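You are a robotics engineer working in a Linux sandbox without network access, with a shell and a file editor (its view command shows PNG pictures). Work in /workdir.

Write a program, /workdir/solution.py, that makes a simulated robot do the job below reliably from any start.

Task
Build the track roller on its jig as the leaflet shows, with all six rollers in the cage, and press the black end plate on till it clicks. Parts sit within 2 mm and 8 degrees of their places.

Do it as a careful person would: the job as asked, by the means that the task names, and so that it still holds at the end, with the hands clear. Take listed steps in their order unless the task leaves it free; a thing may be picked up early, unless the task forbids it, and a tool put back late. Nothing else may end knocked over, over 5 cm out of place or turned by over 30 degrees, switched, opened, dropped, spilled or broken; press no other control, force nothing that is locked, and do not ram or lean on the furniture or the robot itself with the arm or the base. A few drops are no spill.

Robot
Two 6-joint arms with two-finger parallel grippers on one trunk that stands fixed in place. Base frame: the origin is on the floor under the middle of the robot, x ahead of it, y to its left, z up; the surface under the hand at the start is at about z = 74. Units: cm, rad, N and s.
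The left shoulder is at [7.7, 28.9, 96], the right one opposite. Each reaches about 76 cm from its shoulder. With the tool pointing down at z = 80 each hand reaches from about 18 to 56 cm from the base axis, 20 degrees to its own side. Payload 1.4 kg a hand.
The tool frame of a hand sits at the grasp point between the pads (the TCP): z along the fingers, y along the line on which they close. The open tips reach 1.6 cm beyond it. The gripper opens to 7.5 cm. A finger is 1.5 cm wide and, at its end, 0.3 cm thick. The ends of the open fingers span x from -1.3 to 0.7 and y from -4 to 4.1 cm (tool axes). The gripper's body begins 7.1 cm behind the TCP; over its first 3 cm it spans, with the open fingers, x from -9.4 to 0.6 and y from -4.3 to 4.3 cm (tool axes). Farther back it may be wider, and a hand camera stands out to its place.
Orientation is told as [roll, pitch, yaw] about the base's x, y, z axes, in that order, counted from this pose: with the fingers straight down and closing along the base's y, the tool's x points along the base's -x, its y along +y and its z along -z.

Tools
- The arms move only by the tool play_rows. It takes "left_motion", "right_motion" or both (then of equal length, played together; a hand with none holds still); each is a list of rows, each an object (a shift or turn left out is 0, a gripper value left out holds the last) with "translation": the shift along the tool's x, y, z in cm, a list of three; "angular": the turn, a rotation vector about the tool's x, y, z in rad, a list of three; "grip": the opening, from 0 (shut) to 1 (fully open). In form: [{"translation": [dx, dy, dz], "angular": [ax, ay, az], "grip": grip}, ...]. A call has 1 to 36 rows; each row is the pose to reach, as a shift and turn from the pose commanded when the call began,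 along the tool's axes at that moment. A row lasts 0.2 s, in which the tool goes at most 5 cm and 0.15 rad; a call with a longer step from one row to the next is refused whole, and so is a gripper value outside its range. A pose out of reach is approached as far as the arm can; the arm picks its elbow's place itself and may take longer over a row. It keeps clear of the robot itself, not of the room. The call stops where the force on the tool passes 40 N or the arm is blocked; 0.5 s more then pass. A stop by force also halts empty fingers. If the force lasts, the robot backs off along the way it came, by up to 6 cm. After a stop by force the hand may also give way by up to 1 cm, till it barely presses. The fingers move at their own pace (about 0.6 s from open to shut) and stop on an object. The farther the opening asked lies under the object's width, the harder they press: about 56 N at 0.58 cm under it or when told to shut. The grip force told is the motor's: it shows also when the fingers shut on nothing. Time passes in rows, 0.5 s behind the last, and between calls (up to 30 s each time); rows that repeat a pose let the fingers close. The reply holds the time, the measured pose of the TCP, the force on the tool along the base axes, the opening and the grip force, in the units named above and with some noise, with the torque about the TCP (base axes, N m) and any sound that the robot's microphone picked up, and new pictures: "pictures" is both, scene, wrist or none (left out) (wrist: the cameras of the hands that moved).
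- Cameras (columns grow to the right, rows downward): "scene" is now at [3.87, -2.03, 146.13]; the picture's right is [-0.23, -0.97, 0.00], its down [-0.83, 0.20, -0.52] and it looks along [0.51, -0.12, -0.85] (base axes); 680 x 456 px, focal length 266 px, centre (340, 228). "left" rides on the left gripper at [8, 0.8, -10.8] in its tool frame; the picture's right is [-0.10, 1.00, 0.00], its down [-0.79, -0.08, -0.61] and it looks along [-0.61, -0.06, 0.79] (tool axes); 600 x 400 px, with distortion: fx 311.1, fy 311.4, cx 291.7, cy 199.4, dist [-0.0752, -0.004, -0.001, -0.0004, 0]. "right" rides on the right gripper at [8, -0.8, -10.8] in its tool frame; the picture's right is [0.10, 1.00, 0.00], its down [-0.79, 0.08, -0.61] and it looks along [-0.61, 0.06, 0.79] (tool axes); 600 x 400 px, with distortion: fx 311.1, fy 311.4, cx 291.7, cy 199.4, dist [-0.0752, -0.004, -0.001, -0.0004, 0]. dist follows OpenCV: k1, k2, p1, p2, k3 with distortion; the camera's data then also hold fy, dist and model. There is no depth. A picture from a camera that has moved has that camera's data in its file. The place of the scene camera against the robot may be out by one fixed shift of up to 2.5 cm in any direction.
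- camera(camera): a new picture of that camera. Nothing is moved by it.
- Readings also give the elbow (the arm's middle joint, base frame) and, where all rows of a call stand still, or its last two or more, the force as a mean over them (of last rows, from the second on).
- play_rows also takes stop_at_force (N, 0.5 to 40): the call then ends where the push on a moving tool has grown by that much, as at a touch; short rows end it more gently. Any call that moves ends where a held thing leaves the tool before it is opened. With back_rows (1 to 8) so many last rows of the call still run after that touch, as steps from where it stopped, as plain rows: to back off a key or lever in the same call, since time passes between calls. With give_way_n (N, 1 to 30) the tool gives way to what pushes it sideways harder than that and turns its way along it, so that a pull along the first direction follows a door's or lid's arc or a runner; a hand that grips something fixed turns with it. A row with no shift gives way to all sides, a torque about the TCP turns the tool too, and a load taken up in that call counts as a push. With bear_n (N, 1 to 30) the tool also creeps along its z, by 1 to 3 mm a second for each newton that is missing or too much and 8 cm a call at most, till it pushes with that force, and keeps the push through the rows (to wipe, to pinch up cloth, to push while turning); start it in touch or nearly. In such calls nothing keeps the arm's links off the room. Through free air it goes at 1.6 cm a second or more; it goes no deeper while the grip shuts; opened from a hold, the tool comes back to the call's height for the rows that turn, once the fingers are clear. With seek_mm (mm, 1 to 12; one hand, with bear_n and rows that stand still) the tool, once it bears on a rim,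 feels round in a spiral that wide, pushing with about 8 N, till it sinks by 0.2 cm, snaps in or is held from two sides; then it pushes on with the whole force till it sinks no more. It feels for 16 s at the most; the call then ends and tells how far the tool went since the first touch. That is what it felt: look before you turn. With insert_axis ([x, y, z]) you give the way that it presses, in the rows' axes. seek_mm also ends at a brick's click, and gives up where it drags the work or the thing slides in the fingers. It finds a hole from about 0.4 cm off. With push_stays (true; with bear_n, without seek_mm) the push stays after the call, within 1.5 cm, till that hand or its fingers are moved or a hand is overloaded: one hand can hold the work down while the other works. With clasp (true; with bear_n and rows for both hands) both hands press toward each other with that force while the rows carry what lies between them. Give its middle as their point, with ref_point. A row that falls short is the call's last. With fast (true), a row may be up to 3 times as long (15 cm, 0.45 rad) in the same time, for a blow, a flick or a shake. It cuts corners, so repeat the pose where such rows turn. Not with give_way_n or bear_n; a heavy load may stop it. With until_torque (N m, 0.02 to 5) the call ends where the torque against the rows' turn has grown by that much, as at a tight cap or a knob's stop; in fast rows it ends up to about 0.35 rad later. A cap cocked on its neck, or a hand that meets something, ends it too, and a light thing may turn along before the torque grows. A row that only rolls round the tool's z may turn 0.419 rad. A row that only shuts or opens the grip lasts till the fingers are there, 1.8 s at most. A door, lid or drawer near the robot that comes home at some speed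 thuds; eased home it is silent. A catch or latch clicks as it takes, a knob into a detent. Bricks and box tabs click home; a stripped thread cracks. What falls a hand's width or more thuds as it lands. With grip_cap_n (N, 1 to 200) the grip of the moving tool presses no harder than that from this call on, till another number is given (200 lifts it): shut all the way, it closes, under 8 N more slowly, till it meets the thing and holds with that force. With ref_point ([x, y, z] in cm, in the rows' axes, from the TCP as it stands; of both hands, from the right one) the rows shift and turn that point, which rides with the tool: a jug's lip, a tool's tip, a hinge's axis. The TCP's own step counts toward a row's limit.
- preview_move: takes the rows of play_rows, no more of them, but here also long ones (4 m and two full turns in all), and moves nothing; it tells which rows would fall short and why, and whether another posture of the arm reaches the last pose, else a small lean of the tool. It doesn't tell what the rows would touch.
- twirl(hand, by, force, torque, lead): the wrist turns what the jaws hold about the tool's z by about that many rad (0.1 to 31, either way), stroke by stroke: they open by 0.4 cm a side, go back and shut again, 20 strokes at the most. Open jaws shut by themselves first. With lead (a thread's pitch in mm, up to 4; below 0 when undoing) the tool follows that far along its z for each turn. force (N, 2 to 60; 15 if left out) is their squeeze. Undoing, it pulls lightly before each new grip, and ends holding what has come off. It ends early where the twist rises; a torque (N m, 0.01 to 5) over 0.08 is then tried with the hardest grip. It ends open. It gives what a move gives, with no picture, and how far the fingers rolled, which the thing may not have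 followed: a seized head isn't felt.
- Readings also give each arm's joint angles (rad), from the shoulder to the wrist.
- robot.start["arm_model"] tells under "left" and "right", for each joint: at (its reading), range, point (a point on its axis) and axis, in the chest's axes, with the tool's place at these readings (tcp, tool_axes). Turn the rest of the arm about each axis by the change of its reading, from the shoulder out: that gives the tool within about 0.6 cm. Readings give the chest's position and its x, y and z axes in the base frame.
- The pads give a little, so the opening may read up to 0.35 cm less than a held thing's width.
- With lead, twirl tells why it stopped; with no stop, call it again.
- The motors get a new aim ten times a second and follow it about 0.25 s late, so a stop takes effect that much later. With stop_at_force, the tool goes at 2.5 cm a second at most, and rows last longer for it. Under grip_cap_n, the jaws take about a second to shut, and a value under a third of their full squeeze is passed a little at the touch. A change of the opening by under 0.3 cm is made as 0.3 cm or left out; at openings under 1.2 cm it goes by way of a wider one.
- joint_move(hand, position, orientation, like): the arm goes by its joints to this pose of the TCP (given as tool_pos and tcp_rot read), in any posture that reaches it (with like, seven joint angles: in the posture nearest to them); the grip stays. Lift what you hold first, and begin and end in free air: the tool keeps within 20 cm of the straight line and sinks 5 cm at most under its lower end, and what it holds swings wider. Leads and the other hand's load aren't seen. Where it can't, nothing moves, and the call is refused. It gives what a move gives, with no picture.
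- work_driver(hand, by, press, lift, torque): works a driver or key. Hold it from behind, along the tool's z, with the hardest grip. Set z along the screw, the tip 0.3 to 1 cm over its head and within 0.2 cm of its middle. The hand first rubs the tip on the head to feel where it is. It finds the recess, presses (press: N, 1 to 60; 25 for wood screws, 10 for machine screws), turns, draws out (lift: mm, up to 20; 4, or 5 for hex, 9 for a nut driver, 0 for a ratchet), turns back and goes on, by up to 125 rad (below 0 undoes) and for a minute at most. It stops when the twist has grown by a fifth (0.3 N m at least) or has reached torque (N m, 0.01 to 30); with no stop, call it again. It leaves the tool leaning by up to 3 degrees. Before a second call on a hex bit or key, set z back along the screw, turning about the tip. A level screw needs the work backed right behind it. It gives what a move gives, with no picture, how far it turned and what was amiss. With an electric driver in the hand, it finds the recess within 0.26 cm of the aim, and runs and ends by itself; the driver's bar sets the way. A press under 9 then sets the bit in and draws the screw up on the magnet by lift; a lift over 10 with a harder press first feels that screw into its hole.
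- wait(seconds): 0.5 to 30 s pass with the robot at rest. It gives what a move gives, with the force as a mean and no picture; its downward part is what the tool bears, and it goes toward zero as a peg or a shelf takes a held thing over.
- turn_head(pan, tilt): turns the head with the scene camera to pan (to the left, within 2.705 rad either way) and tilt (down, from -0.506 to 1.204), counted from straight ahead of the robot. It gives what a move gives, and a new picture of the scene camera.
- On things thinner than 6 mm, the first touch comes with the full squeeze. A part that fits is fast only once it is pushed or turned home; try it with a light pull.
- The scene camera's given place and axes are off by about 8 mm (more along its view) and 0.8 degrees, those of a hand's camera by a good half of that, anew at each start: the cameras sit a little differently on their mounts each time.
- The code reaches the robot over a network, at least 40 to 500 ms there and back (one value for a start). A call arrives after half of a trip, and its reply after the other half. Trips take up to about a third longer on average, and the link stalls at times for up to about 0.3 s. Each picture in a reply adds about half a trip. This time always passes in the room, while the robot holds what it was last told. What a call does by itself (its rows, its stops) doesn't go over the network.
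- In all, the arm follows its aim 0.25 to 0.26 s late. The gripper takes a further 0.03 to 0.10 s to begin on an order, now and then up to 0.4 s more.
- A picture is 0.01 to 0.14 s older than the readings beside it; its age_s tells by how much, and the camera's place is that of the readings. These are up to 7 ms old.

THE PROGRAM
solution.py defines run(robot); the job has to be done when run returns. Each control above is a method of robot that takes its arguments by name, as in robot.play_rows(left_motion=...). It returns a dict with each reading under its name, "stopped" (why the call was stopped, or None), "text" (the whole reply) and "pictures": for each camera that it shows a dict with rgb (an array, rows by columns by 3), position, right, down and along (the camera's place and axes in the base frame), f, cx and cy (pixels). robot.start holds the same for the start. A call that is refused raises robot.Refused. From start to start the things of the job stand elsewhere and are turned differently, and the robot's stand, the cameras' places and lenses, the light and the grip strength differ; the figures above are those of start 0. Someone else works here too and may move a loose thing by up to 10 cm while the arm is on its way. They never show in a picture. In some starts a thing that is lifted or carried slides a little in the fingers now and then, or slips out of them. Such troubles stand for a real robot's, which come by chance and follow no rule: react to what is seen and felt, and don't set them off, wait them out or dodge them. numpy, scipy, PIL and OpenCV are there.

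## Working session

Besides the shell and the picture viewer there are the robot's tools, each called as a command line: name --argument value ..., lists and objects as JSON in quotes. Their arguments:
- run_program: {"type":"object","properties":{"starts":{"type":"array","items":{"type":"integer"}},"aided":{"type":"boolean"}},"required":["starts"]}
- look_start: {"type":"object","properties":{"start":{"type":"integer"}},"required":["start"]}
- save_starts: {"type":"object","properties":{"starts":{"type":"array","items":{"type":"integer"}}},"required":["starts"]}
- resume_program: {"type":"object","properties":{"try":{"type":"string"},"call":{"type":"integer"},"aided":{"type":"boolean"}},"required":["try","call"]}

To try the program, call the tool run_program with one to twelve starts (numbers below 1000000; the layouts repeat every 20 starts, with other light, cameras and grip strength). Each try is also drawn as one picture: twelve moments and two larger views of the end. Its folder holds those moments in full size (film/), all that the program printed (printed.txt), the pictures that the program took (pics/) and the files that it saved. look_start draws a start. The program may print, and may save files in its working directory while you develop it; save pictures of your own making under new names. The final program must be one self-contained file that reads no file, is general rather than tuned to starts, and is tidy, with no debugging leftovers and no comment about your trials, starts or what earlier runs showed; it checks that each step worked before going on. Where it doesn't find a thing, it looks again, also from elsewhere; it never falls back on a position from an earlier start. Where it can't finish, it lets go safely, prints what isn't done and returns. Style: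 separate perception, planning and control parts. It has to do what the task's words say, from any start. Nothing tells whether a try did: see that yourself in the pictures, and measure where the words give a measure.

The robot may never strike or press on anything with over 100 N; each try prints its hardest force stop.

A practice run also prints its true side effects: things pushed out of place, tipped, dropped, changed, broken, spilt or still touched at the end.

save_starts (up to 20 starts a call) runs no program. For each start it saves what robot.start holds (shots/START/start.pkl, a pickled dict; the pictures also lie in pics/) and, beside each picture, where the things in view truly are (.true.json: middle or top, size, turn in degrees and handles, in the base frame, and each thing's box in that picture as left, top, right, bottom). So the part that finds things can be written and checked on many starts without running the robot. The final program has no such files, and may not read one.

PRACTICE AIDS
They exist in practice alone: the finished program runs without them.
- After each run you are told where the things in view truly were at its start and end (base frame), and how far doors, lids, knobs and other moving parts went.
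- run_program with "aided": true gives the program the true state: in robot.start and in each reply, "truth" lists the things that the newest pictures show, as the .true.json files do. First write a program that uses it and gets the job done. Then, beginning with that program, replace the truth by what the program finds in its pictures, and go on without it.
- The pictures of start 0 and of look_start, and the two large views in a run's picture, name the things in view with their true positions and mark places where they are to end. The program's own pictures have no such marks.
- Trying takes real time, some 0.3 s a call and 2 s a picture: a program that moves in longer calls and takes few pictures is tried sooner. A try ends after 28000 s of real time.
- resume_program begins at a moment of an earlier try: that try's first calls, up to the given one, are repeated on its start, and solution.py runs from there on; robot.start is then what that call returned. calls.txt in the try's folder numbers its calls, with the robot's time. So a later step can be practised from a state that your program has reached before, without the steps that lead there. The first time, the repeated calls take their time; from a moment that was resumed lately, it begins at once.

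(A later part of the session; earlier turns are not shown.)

View /workdir/a.png

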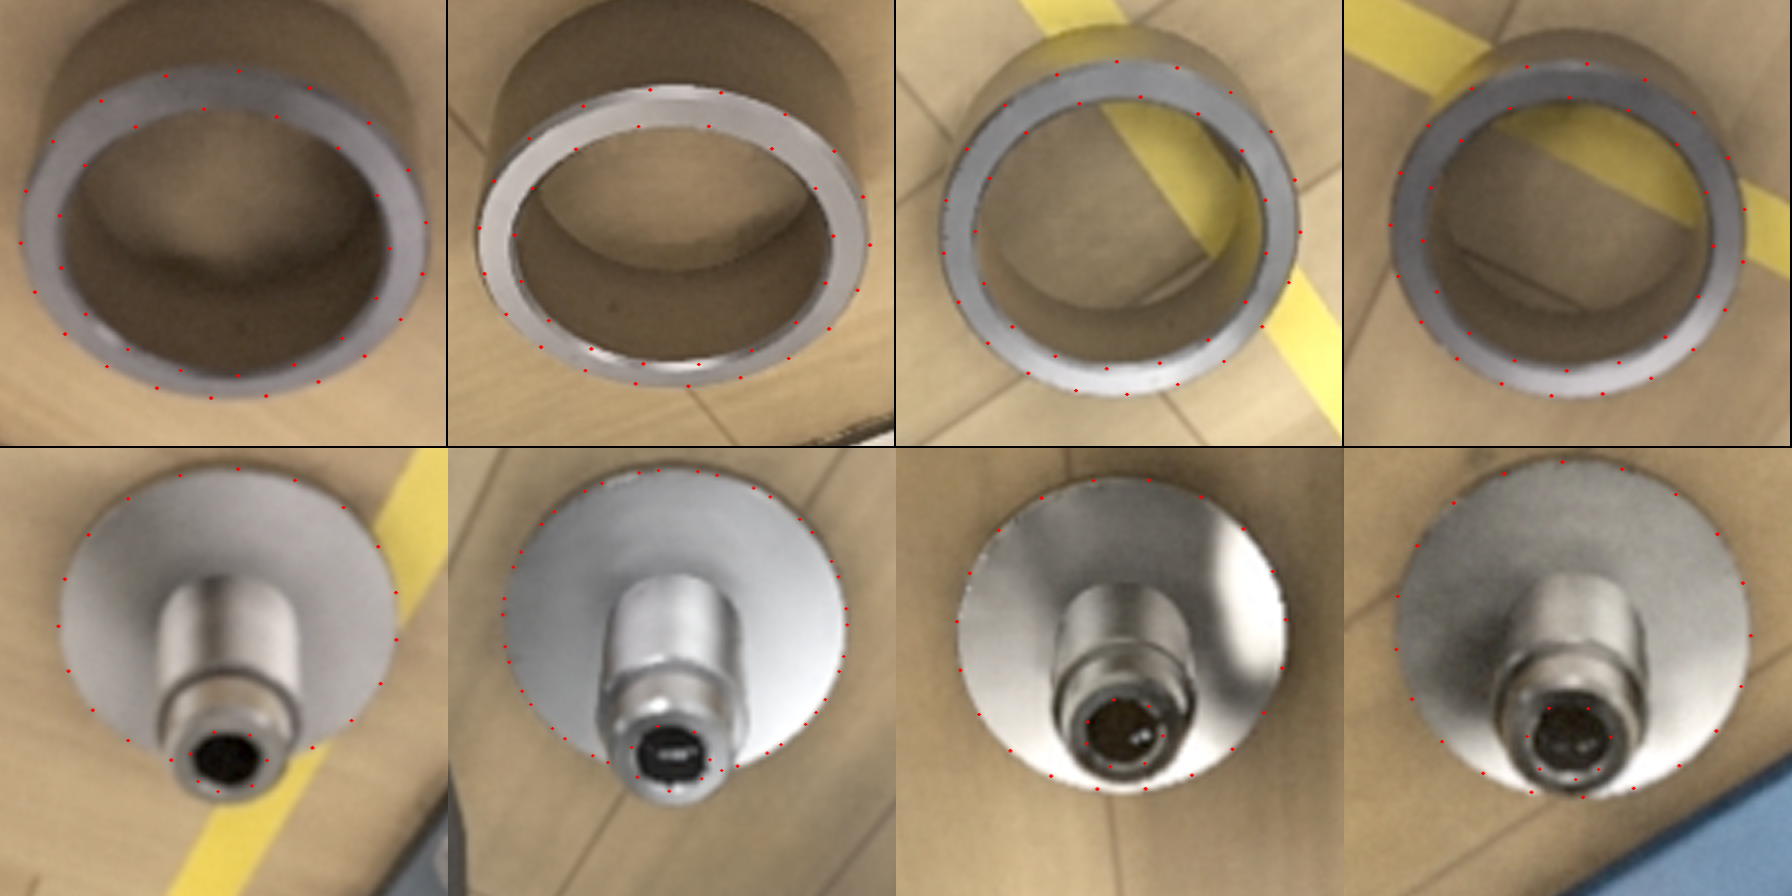

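```bash
cd /workdir && ls && wc -l src/*.py && cat src/a_geometry.py src/b_view.py
```

```text
H.pkl
a.png
b.png
base.py
c.png
cal.pkl
dev.py
lay.py
lib.py
mont.py
old
pics
runs
shots
solution.py
src
start0
t1.py
t2.py
t3.py
t4.py
t5.py
t6.py
vis.py
x1.py
x2.py
x3.py
  180 src/a_geometry.py
  246 src/b_view.py
  157 src/c_jig.py
   86 src/d_parts.py
   77 src/e_arm.py
  746 total
"""Builds the track roller on its jig: race, cage, tyre, six rollers, end plate.

Lengths are in cm and angles in rad. Poses are 4 x 4 matrices. The room's frame is
the base frame, tied to the jig, so that both arms and all cameras agree on it.
"""
from dataclasses import dataclass, field

import cv2
import numpy as np
from scipy import ndimage
from scipy.optimize import least_squares
from scipy.spatial.transform import Rotation

# ======================================================================================
# Geometry
# ======================================================================================

X, Y, Z = np.eye(3)
TABLE = 74.0
FINGERS_DOWN = np.diag([-1.0, 1.0, -1.0, 1.0])


def shift(offset):
    """The pose(s) that shift by offset."""
    offset = np.asarray(offset, float)
    pose = np.zeros(offset.shape[:-1] + (4, 4)) + np.eye(4)
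    pose[..., :3, 3] = offset
    return pose


def turn(axis, angle):
    """The pose(s) that turn about coordinate axis 0, 1 or 2."""
    angle = np.asarray(angle, float)
    pose = np.zeros(angle.shape + (4, 4)) + np.eye(4)
    i, j = (axis + 1) % 3, (axis + 2) % 3
    pose[..., i, i] = pose[..., j, j] = np.cos(angle)
    pose[..., j, i] = np.sin(angle)
    pose[..., i, j] = -np.sin(angle)
    return pose


def nudge(step):
    """The pose made of a shift, step[:3], and a rotation vector, step[3:]."""
    pose = shift(step[:3])
    pose[:3, :3] = cv2.Rodrigues(np.array(step[3:], float))[0]
    return pose


def step_between(start, end):
    """The step for which start @ nudge(step) is end."""
    change = invert(start) @ end
    return np.r_[change[:3, 3], Rotation.from_matrix(change[:3, :3]).as_rotvec()]


def invert(pose):
    return np.linalg.inv(pose)


def carry(pose, points):
    """Points, given in the frame of pose, in the frame that pose is given in."""
    return np.asarray(points, float) @ pose[:3, :3].T + pose[:3, 3]


def place_of(pose):
    return pose[..., :3, 3]


def heading_of(pose):
    return float(np.arctan2(pose[1, 0], pose[0, 0]))


def lean_of(pose):
    """The angle between the z axis of pose and the vertical."""
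    return float(np.arccos(np.clip(pose[2, 2], -1, 1)))


def upright(point, yaw=0.0):
    return shift(point) @ turn(2, yaw)


def hand_pose(point, yaw, tilt):
    """The tool at point, fingers down, then tilted away from its camera and turned."""
    return shift(point) @ turn(2, yaw) @ turn(1, -np.asarray(tilt)) @ FINGERS_DOWN


def spoke(angle):
    """Level unit vector(s) at the given angle(s)."""
    angle = np.asarray(angle, float)
    return np.stack([np.cos(angle), np.sin(angle), np.zeros_like(angle)], -1)


def unit(vectors):
    return vectors / (np.linalg.norm(vectors, axis=-1, keepdims=True) + 1e-12)


def wrap(angle, period=2 * np.pi):
    return (angle + period / 2) % period - period / 2


def apart(a, b):
    """The level distance between points."""
    return np.linalg.norm(np.asarray(a)[..., :2] - np.asarray(b)[..., :2], axis=-1)


class Kinematics:
    """One arm's chain. Its six angles count from the arm standing straight up."""

    AXES = (2, 1, 1, 1, 0, 2)
    REPORTED = [0, 1, 3, 4, 5, 6]
    LEAST_BEND = 0.47

    def __init__(self, start, side):
        model = start["arm_model"][side]
        chest = np.array(start["chest position"], float)
        points = np.array(model["point"])[self.REPORTED] + chest
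        axes = unit(np.array(model["axis"])[self.REPORTED])
        tool = shift(chest + model["tcp"])
        tool[:3, :3] = Rotation.from_matrix(np.array(model["tool_axes"]).T).as_matrix()
        wrist = points[4] + axes[4] * ((points[5] - points[4]) @ axes[4])
        self.base = np.r_[points[0, :2], points[1, 2]]
        self.shoulder = float(apart(points[1], points[0]))
        self.upper = np.linalg.norm(points[2] - points[1])
        self.fore = np.linalg.norm(points[3] - points[2])
        self.link = np.linalg.norm(wrist - points[3])
        self.wrist = carry(invert(tool), wrist)
        angles = self.angles(tool)
        frames = self.frames(angles)
        sense = np.array([np.sign(frames[j][:3, a] @ axes[j]) for j, a in enumerate(self.AXES)])
        room = (np.array(model["range"]) - np.array(model["at"])[:, None])[self.REPORTED]
        self.limits = np.sort(angles[:, None] + sense[:, None] * room, axis=1)
        self.limits[2, 0] = max(self.limits[2, 0], self.LEAST_BEND)

    def frames(self, angles):
        """The poses of the six joints and of the tool."""
        angles = np.asarray(angles, float)
        offsets = (self.base, self.shoulder * X, self.upper * Z, self.fore * Z,
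                   self.link * Z, 0 * Z)
        pose, frames = np.eye(4), []
        for joint, (offset, axis) in enumerate(zip(offsets, self.AXES)):
            pose = pose @ shift(offset) @ turn(axis, angles[..., joint])
            frames.append(pose)
        return frames + [pose @ shift(-self.wrist)]

    def tool(self, angles):
        return self.frames(angles)[-1]

    def angles(self, tool):
        """The joint angles for the tool's pose(s); out of reach, the elbow is straight."""
        wrist = place_of(tool) + tool[..., :3, :3] @ self.wrist - self.base
        swing = np.arctan2(wrist[..., 1], wrist[..., 0])
        local = turn(2, -swing) @ tool
        pitch = np.arctan2(local[..., 0, 2], local[..., 2, 2]) % (2 * np.pi)
        out = np.hypot(wrist[..., 0], wrist[..., 1]) - self.shoulder - self.link * np.sin(pitch)
        up = wrist[..., 2] - self.link * np.cos(pitch)
        cosine = (out**2 + up**2 - self.upper**2 - self.fore**2) / (2 * self.upper * self.fore)
        bend = np.arccos(np.clip(cosine, -1, 1))
        lift = np.arctan2(out, up) - np.arctan2(self.fore * np.sin(bend),
                                                self.upper + self.fore * np.cos(bend))
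        sway = -np.arcsin(np.clip(local[..., 1, 2], -1, 1))
        roll = np.arctan2(local[..., 1, 0], local[..., 1, 1])
        return np.stack([swing, lift, bend, pitch - lift - bend, sway, roll], -1)

    def slack(self, angles):
        """How far the angles keep from the nearest joint limit; below zero beyond it."""
        return np.minimum(angles - self.limits[:, 0], self.limits[:, 1] - angles).min(-1)

    def weight_torques(self, angles):
        """Roughly what gravity asks of each joint, in N m."""
        frames = self.frames(angles)
        at = [place_of(frame) for frame in frames]
        hand = place_of(frames[6] @ shift([-3.5, 0, -9]))
        masses = ((1, 1.4, (at[1] + at[2]) / 2), (2, 0.9, 0.4 * at[2] + 0.6 * at[3]),
                  (3, 0.4, at[4]), (4, 0.4, at[5]), (5, 0.7, hand))
        torques = np.zeros(np.shape(angles))
        for joint, axis in enumerate(self.AXES):
            for last, mass, centre in masses:
                if last >= joint:
                    moment = np.cross(centre - at[joint], -0.0981 * mass * Z)
                    torques[..., joint] += (moment * frames[joint][..., :3, axis]).sum(-1)
        return torques

# ======================================================================================
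# Perception: pictures
# ======================================================================================


def stated_pose(picture):
    """The camera's pose as the robot states it."""
    pose = shift(picture["position"])
    axes = np.c_[picture["right"], picture["down"], picture["along"]]
    pose[:3, :3] = Rotation.from_matrix(axes).as_matrix()
    return pose


class View:
    """A picture and its camera, with the colours measured against the bench's wood.

    light: brightness, 1 on wood. cool: blue beyond the wood's share, 0 on wood in any
    shade, above 0 on steel, paper and the jig, below 0 on brass and tape. hue: the like,
    but regardless of brightness.
    """

    def __init__(self, picture, pose):
        self.pose = pose
        self.focal = np.array([picture["f"], picture.get("fy", picture["f"])], float)
        self.centre = np.array([picture["cx"], picture["cy"]], float) - 0.5
        self.lens = np.array(picture.get("dist", np.zeros(5)), float)
        rgb = np.asarray(picture["rgb"], np.float32)
        self.size = np.array(rgb.shape[1::-1])
        red, green, blue = rgb[::3, ::3].reshape(-1, 3).T
        wood = (red > 45) & (blue < 0.8 * red) & (blue > 0.3 * red) & (green > 1.12 * blue)
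        if wood.sum() < 50:
            wood = red >= 0
        share = float(np.median(blue[wood] / (red[wood] + 1)))
        level = float(np.median(red[wood])) + 1
        self.light = rgb.sum(-1) / (float(np.median((red + green + blue)[wood])) + 1)
        self.cool = (rgb[..., 2] - share * rgb[..., 0]) / level
        self.hue = np.log((rgb[..., 2] + 12 * share) / (share * (rgb[..., 0] + 12)))

    @property
    def eye(self):
        return self.pose[:3, 3]

    def pixels(self, points):
        local = (np.asarray(points, float) - self.eye) @ self.pose[:3, :3]
        x, y = (local[..., i] / np.maximum(local[..., 2], 1e-3) for i in (0, 1))
        k1, k2, p1, p2, k3 = self.lens
        r2 = np.minimum(x * x + y * y, 2.5)
        gain = 1 + r2 * (k1 + r2 * (k2 + r2 * k3))
        bent = (x * gain + 2 * p1 * x * y + p2 * (r2 + 2 * x * x),
                y * gain + 2 * p2 * x * y + p1 * (r2 + 2 * y * y))
        return np.stack(bent, -1) * self.focal + self.centre

    def shows(self, pixels, border=3):
        return np.all((pixels >= border) & (pixels <= self.size - 1 - border), axis=-1)

    @staticmethod
    def sample(channel, pixels, smooth=cv2.INTER_LINEAR):
        spots = np.clip(pixels, -1e3, 1e4).astype(np.float32).reshape(-1, 2)
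        count = len(spots)
        spots = np.resize(spots, (count // 1024 + 1, 1024, 2))
        values = cv2.remap(channel, spots, None, smooth, borderMode=cv2.BORDER_REPLICATE)
        return values.ravel()[:count].reshape(pixels.shape[:-1])


class Grid:
    """A square of cells on the bench."""

    def __init__(self, middle, reach, cell):
        self.cell = cell
        steps = np.arange(-round(reach / cell), round(reach / cell) + 1) * cell
        self.corner = np.asarray(middle, float)[:2] + steps[0]
        self.xy = np.stack(np.meshgrid(steps, steps, indexing="ij"), -1) + np.asarray(middle)[:2]

    def points(self, z):
        return np.dstack([self.xy, np.full(self.xy.shape[:2], z)])

    def lookup(self, values, points):
        index = np.rint((np.asarray(points)[..., :2] - self.corner) / self.cell).astype(int)
        index = np.clip(index, 0, len(values) - 1)
        return values[index[..., 0], index[..., 1]]

    def mean_over(self, values, shape, reach):
        """For each cell, the mean of values over shape(x, y), laid around that cell."""
        offsets = Grid((0, 0), reach, self.cell).xy
        kernel = shape(offsets[..., 0], offsets[..., 1]).astype(np.float32)
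        return cv2.filter2D(values.astype(np.float32), -1, kernel / kernel.sum())


def ramp(values, low, high):
    """0 up to low, 1 from high on."""
    return np.clip((values - low) / (high - low), 0, 1)


# ======================================================================================
# Perception: fitting outlines
# ======================================================================================

# An outline has a row for each point of an edge, in the thing's own frame: the point,
# the way along the edge, a way across it, the channel that shows it, and whether that
# channel rises (1) or falls (-1) across it, or may do either (0).
LIGHT, COOL, HUE = range(3)
FAINTEST = np.array([0.03, 0.015, 0.04])


def edge_rows(points, along, across, channel, sense):
    columns = np.broadcast_arrays(points, along, across)
    return np.c_[np.hstack(columns), np.tile([channel, sense], (len(columns[0]), 1))]


def line_edge(start, end, across, channel, sense, count):
    points = np.linspace(start, end, 2 * count + 1)[1::2]
    return edge_rows(points, unit(np.subtract(end, start)), np.array(across, float), channel, sense)


def ring_edge(eye, radius, z, side, channel, sense, count=48, middle=(0, 0, 0)):
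    """A level circle: its "near" or "far" side as seen from eye, or "all" of it."""
    out = spoke((np.arange(count) + 0.5) * 2 * np.pi / count)
    points = middle + radius * out + z * Z
    near = ((eye - points) * out).sum(1) > 0
    rows = edge_rows(points, np.cross(Z, out), out, channel, sense)
    return rows[{"near": near, "far": ~near, "all": near | True}[side]]


def wall_edges(eye, radius, low, high, channel, sense, count=6):
    """The two sides of an upright cylinder as seen from eye."""
    half = np.arccos(min(radius / max(np.hypot(*eye[:2]), 1e-6), 1))
    outs = spoke(np.arctan2(eye[1], eye[0]) + np.array([-half, half]))
    return np.vstack([line_edge(radius * out + low * Z, radius * out + high * Z, out,
                                channel, sense, count) for out in outs])


def tubes(pose, shape):
    """Tells of points whether they lie in tubes (inner and outer radius, foot, top)."""
    to_local = invert(pose)

    def contains(points):
        local = carry(to_local, points)
        radius, z = np.hypot(local[..., 0], local[..., 1]), local[..., 2]
        return np.any([(radius >= inner) & (radius < outer) & (z > foot) & (z < top)
                       for inner, outer, foot, top in shape], axis=0)
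    return contains


def in_sight(view, points, blockers):
    """Which points the camera sees past the blockers (tests like that of tubes)."""
    clear = view.shows(view.pixels(points))
    steps = np.r_[np.arange(0.2, 3, 0.1), np.arange(3, 22, 0.3)]
    to_eye = view.eye - points
    lengths = np.minimum(steps, np.linalg.norm(to_eye, axis=-1)[..., None] - 3)
    rays = points[..., None, :] + unit(to_eye)[..., None, :] * lengths[..., None]
    for contains in blockers:
        clear &= ~contains(rays).any(-1)
    return clear


@dataclass
class Fit:
    pose: np.ndarray
    support: float = 0.0
    seen: float = 0.0
    doubt: np.ndarray = None


class OutlineFitter:
    """Finds the pose at which a thing's outline lies on the edges of a view."""

    def __init__(self, view, outline, body=(), blockers=()):
        self.view, self.outline, self.body, self.blockers = view, outline, body, list(blockers)
        self.channels = (view.light, view.cool, view.hue)

    def lay_out(self, pose):
        """The rows in sight, their pixels, the way across them there, and their share."""
        rows = self.outline(carry(invert(pose), self.view.eye))
        blockers = self.blockers + ([tubes(pose, self.body)] if self.body else [])
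        clear = in_sight(self.view, carry(pose, rows[:, :3]), blockers)
        rows = rows[clear]
        pixels, along, across = (self.view.pixels(carry(pose, rows[:, :3] + 0.01 * way))
                                 for way in (0, rows[:, 3:6], rows[:, 6:9]))
        normals = unit(along - pixels)[:, ::-1] * [1, -1]
        normals *= np.sign(((across - pixels) * normals).sum(1))[:, None]
        return rows, pixels, normals, clear.mean()

    def values(self, rows, pixels, smooth=cv2.INTER_LINEAR):
        """Each row's channel at its pixels, in units of the faintest edge."""
        values = np.zeros(pixels.shape[:-1], np.float32)
        for index, channel in enumerate(self.channels):
            mine = rows[:, 9] == index
            if mine.any():
                values[mine] = View.sample(channel, pixels[mine], smooth) / FAINTEST[index]
        return values

    def search(self, pose, reach, heights):
        """The best shift of pose: within reach along its x and y, by heights along its z."""
        rows, pixels, normals, _ = self.lay_out(pose)
        if len(rows) < 6:
            return pose
        cell = max(1.5 * np.linalg.norm(place_of(pose) - self.view.eye) / self.view.focal[0],
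                   reach / 22)
        offsets = Grid((0, 0), reach, cell).points(0).reshape(-1, 3)
        offsets = offsets[np.linalg.norm(offsets, axis=1) <= reach]
        offsets = np.vstack([offsets + height * Z for height in heights])
        spots = self.view.pixels(carry(pose, rows[:, None, :3] + offsets))
        across = 2.0 * normals[:, None]
        rise = self.values(rows, spots + across) - self.values(rows, spots - across)
        rise = np.where(rows[:, 10:] == 0, np.abs(rise) - 1.5, rise * rows[:, 10:])
        return pose @ shift(offsets[np.argmax(np.tanh(rise / 6).sum(0))])

    def find_edges(self, rows, pixels, normals, window):
        """How far across each row the edge lies, in pixels, and how clear it is (0 to 1)."""
        steps = np.arange(-2 * window - 5, 2 * window + 5.1) / 2
        spots = pixels[:, None] + normals[:, None] * steps[:, None]
        slope = 2 * ndimage.gaussian_filter1d(self.values(rows, spots, cv2.INTER_CUBIC), 1.4, order=1)
        slope = np.where(rows[:, 10:] == 0, np.abs(slope), slope * rows[:, 10:])
        before, here, after = slope[:, 3:-5], slope[:, 4:-4], slope[:, 5:-3]
        peaks = np.where((here >= before) & (here > after), np.maximum(here, 0), 0)
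        best = np.argmax(peaks * np.exp(-0.5 * (steps[4:-4] / window) ** 2), axis=1)
        before, here, after, peak = (a[np.arange(len(rows)), best] for a in (before, here, after, peaks))
        offset = steps[4:-4][best] + 0.25 * (before - after) / np.minimum(before - 2 * here + after, -1e-6)
        return np.where(peak > 0, offset, 0), ramp(peak, 0.4, 1.4)

    def refine(self, pose, guess, spread, windows):
        """Pulls pose onto the edges; spread says how far each freedom may leave guess."""
        firmness = np.diag(1 / np.square(spread))
        for window in windows:
            rows, pixels, normals, seen = self.lay_out(pose)
            if len(rows) < 6:
                return Fit(guess)
            offsets, clarity = self.find_edges(rows, pixels, normals, window)
            points = rows[:, :3]
            pull = np.stack([((self.view.pixels(carry(pose, points + 1e-3 * way)) - pixels)
                              * normals).sum(1) / 1e-3 for way in (X, Y, Z)], 1)
            pull = np.c_[pull, np.cross(points, pull)]
            step = np.zeros(6)
            for scale in (1.0, 0.5, 0.3, 0.25):
                weights = clarity / (1 + ((offsets - pull @ step) / (scale * window)) ** 2) ** 2
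                weights = weights / (0.35 * window) ** 2
                doubt = np.linalg.inv(pull.T @ (pull * weights[:, None]) + firmness)
                step = doubt @ (pull.T @ (weights * offsets) - firmness @ step_between(guess, pose))
            pose = pose @ nudge(step)
        support = np.mean(clarity * (np.abs(offsets - pull @ step) < 0.9))
        return Fit(pose, float(support), float(seen), doubt)

    def fit(self, guess, spread, reach=0.0, heights=(0.0,), windows=(4, 3, 2, 2)):
        start = self.search(guess, reach, heights) if reach else guess
        return self.refine(start, guess, spread, windows)
```

```bash
cd /workdir && cat src/c_jig.py src/d_parts.py src/e_arm.py
```

```text
# ======================================================================================
# Perception: the jig
# ======================================================================================

PLATE_TOP = TABLE + 0.8
PLATE_HALF = (4.55, 5.15)


def spot_jig(view, middle, reach):
    """The jig's rough pose (at the table's level), or None: a blue plate with a dark
    boss, on bare wood."""
    grid = Grid(middle, reach, 0.3)
    pixels = view.pixels(grid.points(PLATE_TOP))
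    hue, light = view.sample(view.hue, pixels), view.sample(view.light, pixels)
    seen = view.shows(pixels)
    blue = ramp(hue, 0.7, 0.95) * seen
    wood = ramp(-np.abs(hue), -0.45, -0.25) * ramp(light, 0.2, 0.4) * seen
    boss = grid.mean_over(ramp(hue, 0.9, 1.3) + wood, lambda x, y: np.hypot(x, y) < 1.7, 2)
    best = (0.0, None)
    for yaw in np.radians(np.arange(-90, 90, 5)):
        def beyond(x, y):
            along, across = x * np.cos(yaw) + y * np.sin(yaw), y * np.cos(yaw) - x * np.sin(yaw)
            return np.maximum(np.abs(along) - PLATE_HALF[0], np.abs(across) - PLATE_HALF[1])
        inside = grid.mean_over(
            blue, lambda x, y: ramp(-beyond(x, y), -0.3, 0.3) * (np.hypot(x, y) > 3.3), 9)
        around = grid.mean_over(
            wood - blue, lambda x, y: ramp(-np.abs(beyond(x, y) - 0.8), -1.0, -0.4), 9)
        score = inside * np.maximum(around, 0) * (1 - boss)
        cell = np.unravel_index(np.argmax(score), score.shape)
        if score[cell] > best[0]:
            best = (score[cell], upright(np.r_[grid.xy[cell], TABLE], yaw))
    return best


JIG_BODY = ((0, 2.1, 0.8, 1.9), (0, 0.45, 1.9, 3.8))


def jig_outline(eye):
    edges = [ring_edge(eye, 2.176, 0.8, "near", COOL, 1, 60),
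             ring_edge(eye, 2.176, 1.92, "far", COOL, 1, 60)]
    for out, along, (depth, half) in ((X, Y, PLATE_HALF), (Y, X, PLATE_HALF[::-1])):
        for way in (out, -out):
            middle = way * (depth + 0.063 * (eye @ way > depth)) + 0.8 * Z
            ends = 0.94 * half * along
            edges.append(line_edge(middle - ends, middle + ends, way, COOL, -1, 26))
    for washer in ((3.5, 4.1, 0), (3.5, -4.1, 0), (-3.5, 4.1, 0), (-3.5, -4.1, 0)):
        edges += [ring_edge(eye, 0.85, 0.8, "near", HUE, 1, 16, washer),
                  ring_edge(eye, 0.85, 0.97, "far", HUE, 1, 16, washer)]
    return np.vstack(edges)


# ======================================================================================
# Perception: the hand
# ======================================================================================

TIP = 1.6
TIP_FRONT, TIP_BACK = 0.6, -0.5
FULL_OPENING = 7.5


def finger_back(z):
    """The x of a finger's slanted edge."""
    return np.interp(z, [-4.7, -3.8, -2.7, TIP], [-9.4, -6.45, -4.95, TIP_BACK])


def finger_thickness(z):
    return np.interp(z, [-6.0, -2.0, TIP], [2.6, 1.0, 0.3])


def hand_blocker(tool, width, margin=0.15):
    """Tells of points whether they lie in the hand."""
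    to_local = invert(tool)

    def contains(points):
        x, y, z = np.moveaxis(carry(to_local, points), -1, 0)
        depth = np.abs(y) - width / 2
        finger = ((z < TIP + margin) & (x > finger_back(z) - 1.5 * margin) & (depth > -margin)
                  & (depth < finger_thickness(z) + margin))
        return (x < TIP_FRONT + margin) & (finger | (z < -5.2) & (np.abs(y) < 7))
    return contains


def fingers_outline(eye):
    edges = []
    for out in (Y, -Y):
        front, back = (x * X + out * FULL_OPENING / 2 + TIP * Z for x in (TIP_FRONT, TIP_BACK))
        corner = front + 0.3 * out
        edges += [line_edge(front, back, -out, LIGHT, 1, 8),
                  line_edge(back, back + [-2.3, 0, -2.23] + 0.075 * out, -out, LIGHT, 1, 8),
                  line_edge(front + 0.07 * out, corner - 0.07 * out, X, LIGHT, 1, 5),
                  line_edge(corner, corner + 0.27 * out - 1.5 * Z, out, LIGHT, 1, 10)]
    return np.vstack(edges)


def find_fingers(pictures, mount):
    """The camera's true pose on the tool, from pictures of the open fingers, or None."""
    blend = dict(pictures[0], rgb=np.mean([picture["rgb"] for picture in pictures], axis=0))
    fit = OutlineFitter(View(blend, mount), fingers_outline).fit(
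        np.eye(4), [0.5, 0.5, 0.5, 0.005, 0.005, 0.005], 1.6, np.arange(-1.2, 1.3, 0.3),
        (4, 3, 2, 2, 2))
    return (invert(fit.pose) @ mount if fit.support > 0.7 else None), fit


class ArmModel:
    """Where a tool truly is at given motor angles, as learned from sights of the jig.

    The errors are, in order: joint offsets (6), joint sag under gravity (6), a shift of
    the arm's base (3), and a turn of the camera on its mount about the fingertips (3).
    """

    USUAL = np.r_[np.zeros(9), 0.009, 0.006, np.zeros(7)]
    SPREAD = np.r_[0.02, 0.015, 0.02, 0.045, 0.035, 0.045, 1e-4, 0.001, 0.002, 0.005, 0.007, 1e-4,
                   1.8, 1.5, 0.5, 0.005, 0.005, 0.005]
    PLAY = np.diag(np.square([0.07, 0.07, 0.04, 0.004, 0.004, 0.004]))

    def __init__(self, kin, mount):
        self.kin, self.bare_mount = kin, mount
        self.errors = self.USUAL.copy()
        self.sights = []

    def mount(self, errors=None):
        swivel = (self.errors if errors is None else errors)[15:]
        return shift(TIP * Z) @ nudge(np.r_[0, 0, 0, swivel]) @ shift(-TIP * Z) @ self.bare_mount

    def bend(self, angles, errors, torques=None):
        torques = self.kin.weight_torques(angles) if torques is None else torques
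        return errors[:6] + errors[6:12] * torques

    def tool(self, angles):
        return shift(self.errors[12:15]) @ self.kin.tool(angles + self.bend(angles, self.errors))

    def camera(self, angles):
        return self.tool(angles) @ self.mount()

    def angles(self, tool):
        """The motor angles that truly put the tool at the given pose(s)."""
        true = self.kin.angles(shift(-self.errors[12:15]) @ tool)
        return true - self.bend(true - self.errors[:6], self.errors)

    def learn(self, angles, jig, fit):
        """Takes in that the camera, posed by this model, saw the jig as fit says."""
        weight = np.linalg.cholesky(np.linalg.inv(fit.doubt + self.PLAY)).T
        self.sights.append((angles, invert(self.camera(angles)) @ fit.pose, weight))
        angles, seen, weights = (np.array(column) for column in zip(*self.sights))
        torques = self.kin.weight_torques(angles)

        def misfit(scaled):
            errors = self.USUAL + scaled * self.SPREAD
            tools = self.kin.tool(angles + self.bend(angles, errors, torques))
            off = invert(jig) @ shift(errors[12:15]) @ tools @ self.mount(errors) @ seen
            steps = np.c_[place_of(off), Rotation.from_matrix(off[:, :3, :3]).as_rotvec()]
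            return np.r_[np.einsum("nij,nj->ni", weights, steps).ravel(), scaled]
        best = least_squares(misfit, (self.errors - self.USUAL) / self.SPREAD, loss="soft_l1",
                             f_scale=2.5)
        self.errors = self.USUAL + best.x * self.SPREAD
        return best

# ======================================================================================
# Perception: the parts
# ======================================================================================

# A part's frame lies in the middle of its underside, with z along its axis. The cage's
# x points at a prong.


def either_way(make_edge):
    """An edge whose background is unknown: it may show in brightness or in hue."""
    return np.vstack([make_edge(LIGHT, 0), make_edge(HUE, 0)])


def race_outline(eye):
    return np.vstack([either_way(lambda *look: ring_edge(eye, 2.57, 0.48, "all", *look, 60)),
                      ring_edge(eye, 0.52, 3.68, "all", LIGHT, 1, 20)])


def cage_outline(eye):
    edges = [ring_edge(eye, 1.1, 0.3, "near", HUE, -1, 36), ring_edge(eye, 1.1, 0, "far", HUE, -1, 36),
             ring_edge(eye, 2.22, 0, "near", HUE, 1), ring_edge(eye, 2.22, 0.3, "far", HUE, 1)]
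    return np.vstack(edges + [prongs_outline(eye)])


def prongs_outline(eye):
    edges = []
    for prong in turn(2, np.arange(6) * np.pi / 3):
        waist = carry(prong, [(2.15, 0.38, 1.45), (2.15, -0.38, 1.45), (1.25, 0, 1.45)])
        top = carry(prong, [(2.1, 0.25, 1.8), (2.1, -0.25, 1.8), (1.42, 0, 1.8)])
        for k in range(3):
            out = np.cross(Z, top[k] - top[k - 1])
            edges += [line_edge(top[k - 1], top[k], out, LIGHT, 0, 2),
                      line_edge(waist[k] - 1.1 * Z, waist[k], np.cross(Z, eye - waist[k]), LIGHT, 0, 3)]
            if k != 1:
                edges.append(line_edge(waist[k - 1], waist[k], out, LIGHT, 0, 2))
    return np.vstack(edges)


def tyre_outline(eye):
    return np.vstack([either_way(lambda *look: ring_edge(eye, 2.93, 2.3, "all", *look, 60)),
                      either_way(lambda *look: ring_edge(eye, 2.4, 2.3, "all", *look, 48))])


def end_plate_outline(eye):
    return np.vstack([ring_edge(eye, 1.5, 0.8, "all", LIGHT, 1), ring_edge(eye, 1.7, 0.8, "all", LIGHT, -1),
                      ring_edge(eye, 2.58, 0.78, "far", LIGHT, 0), ring_edge(eye, 2.58, 0.02, "near", LIGHT, 0)])


def roller_outline(eye):
    return either_way(lambda *look: ring_edge(eye, 0.57, 1.95, "all", *look, 24))


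@dataclass(frozen=True)
class Kind:
    """A kind of part: its shape, how it is held, and how high it sits on the jig."""

    name: str
    outline: object
    body: tuple
    seat: float
    grip_width: float
    grip_height: float
    opening: float

    @property
    def radius(self):
        return max(tube[1] for tube in self.body)

    @property
    def height(self):
        return max(tube[3] for tube in self.body)

    @property
    def core(self):
        """The body, a little shrunk, so that it doesn't hide its own edges."""
        return tuple((inner + 0.1 * (inner > 0), outer - 0.1, foot + 0.08, top - 0.08)
                     for inner, outer, foot, top in self.body)


RACE = Kind("inner race", race_outline, ((0, 2.6, 0, 0.5), (0, 1.0, 0, 2.9), (0, 0.8, 0, 3.7)),
            2.0, 2.0, 1.3, 4.4)
CAGE = Kind("cage", cage_outline, ((1.1, 2.25, 0, 0.3), (2.25, 2.25, 0, 1.8)), 2.5, 4.3, 0.45, 5.9)
TYRE = Kind("tyre", tyre_outline, ((2.33, 2.95, 0, 2.35),), 2.5, 5.9, 0.8, 7.5)
ROLLER = Kind("roller", roller_outline, ((0, 0.6, 0, 2.0),), 2.8, 1.2, 1.25, 2.7)
END_PLATE = Kind("end plate", end_plate_outline, ((0.85, 2.6, 0, 0.8),), 4.9, 5.2, 0.2, 6.8)

# ======================================================================================
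# Control: one arm
# ======================================================================================


class Arm:
    """Moves one arm along joint paths and makes up for the friction in its joints.

    Each joint is commanded ahead by what it trails, and exact poses are always entered
    from the same side. What is left of the error goes into the believed command.
    """

    TRAIL = np.array([0.004, 0.020, 0.010, 0.008, 0.010, 0.014])
    SIDEWAYS = np.array([1.0, 0, 0, 0, 1.0, 1.0])
    WIND_UP = 0.018
    ROWS_A_CALL = 36

    def __init__(self, robot, side):
        self.robot, self.side = robot, side
        self.kin = Kinematics(robot.start, side)
        self.grip = 1.0
        self.read(robot.start)
        self.forget_command()

    def read(self, reply):
        tool = shift(reply[self.side + "_tool_pos"])
        tool[:3, :3] = Rotation.from_euler("xyz", reply[self.side + "_tcp_rot"]).as_matrix()
        self.angles = self.kin.angles(tool @ FINGERS_DOWN)
        self.width = float(reply[self.side + "_width"])
        self.reply = reply

    def forget_command(self):
        """After a stop the command is unknown: take it to be where the arm is."""
        self.command, self.goal = self.angles.copy(), self.angles.copy()
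        self.course = np.zeros(6)

    def play(self, commands, picture=False, **options):
        """Plays rows of joint commands. Tells whether they ran to their end."""
        commands = [row for start, end in zip([self.command] + commands, commands)
                    for row in self.rows_between(start, end, 4.4, 0.135)]
        for first in range(0, len(commands), self.ROWS_A_CALL):
            part = commands[first:first + self.ROWS_A_CALL]
            start = self.kin.tool(self.command)
            steps = [step_between(start, pose) for pose in self.kin.tool(np.array(part))]
            rows = [{"translation": s[:3].tolist(), "angular": s[3:].tolist(), "grip": self.grip}
                    for s in steps]
            if picture and first + len(part) == len(commands):
                options["pictures"] = "wrist"
            self.read(self.robot.play_rows(**{self.side + "_motion": rows}, **options))
            self.command = np.array(part[-1])
            if self.reply["stopped"]:
                self.forget_command()
                return False
        return True

    def rows_between(self, start, end, pace, swing=0.075):
        """Joint rows from start to end, with at most pace cm and swing rad in each."""
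        step = step_between(self.kin.tool(start), self.kin.tool(end))
        count = max(np.linalg.norm(step[:3]) / pace, np.linalg.norm(step[3:]) / swing,
                    np.abs(end - start).max() / swing)
        return list(np.linspace(start, end, int(count) + 2)[1:])

    def follow(self, rows, free=True, **options):
        """Goes through joint rows. In free air the error at the end is learned."""
        commands, run = [], np.zeros(6)
        for row in rows:
            move = row - self.goal
            course = np.where(np.abs(move) > 4e-4, np.sign(move), self.course)
            run = np.where(course == self.course, run, 0) + np.abs(move)
            self.goal, self.course = row, course
            commands.append(row + course * self.TRAIL)
        if not self.play(commands + commands[-1:], **options):
            return False
        if free:
            self.command = self.command + np.where(run > 0.012, self.angles - self.goal, 0) * free
        return True
```

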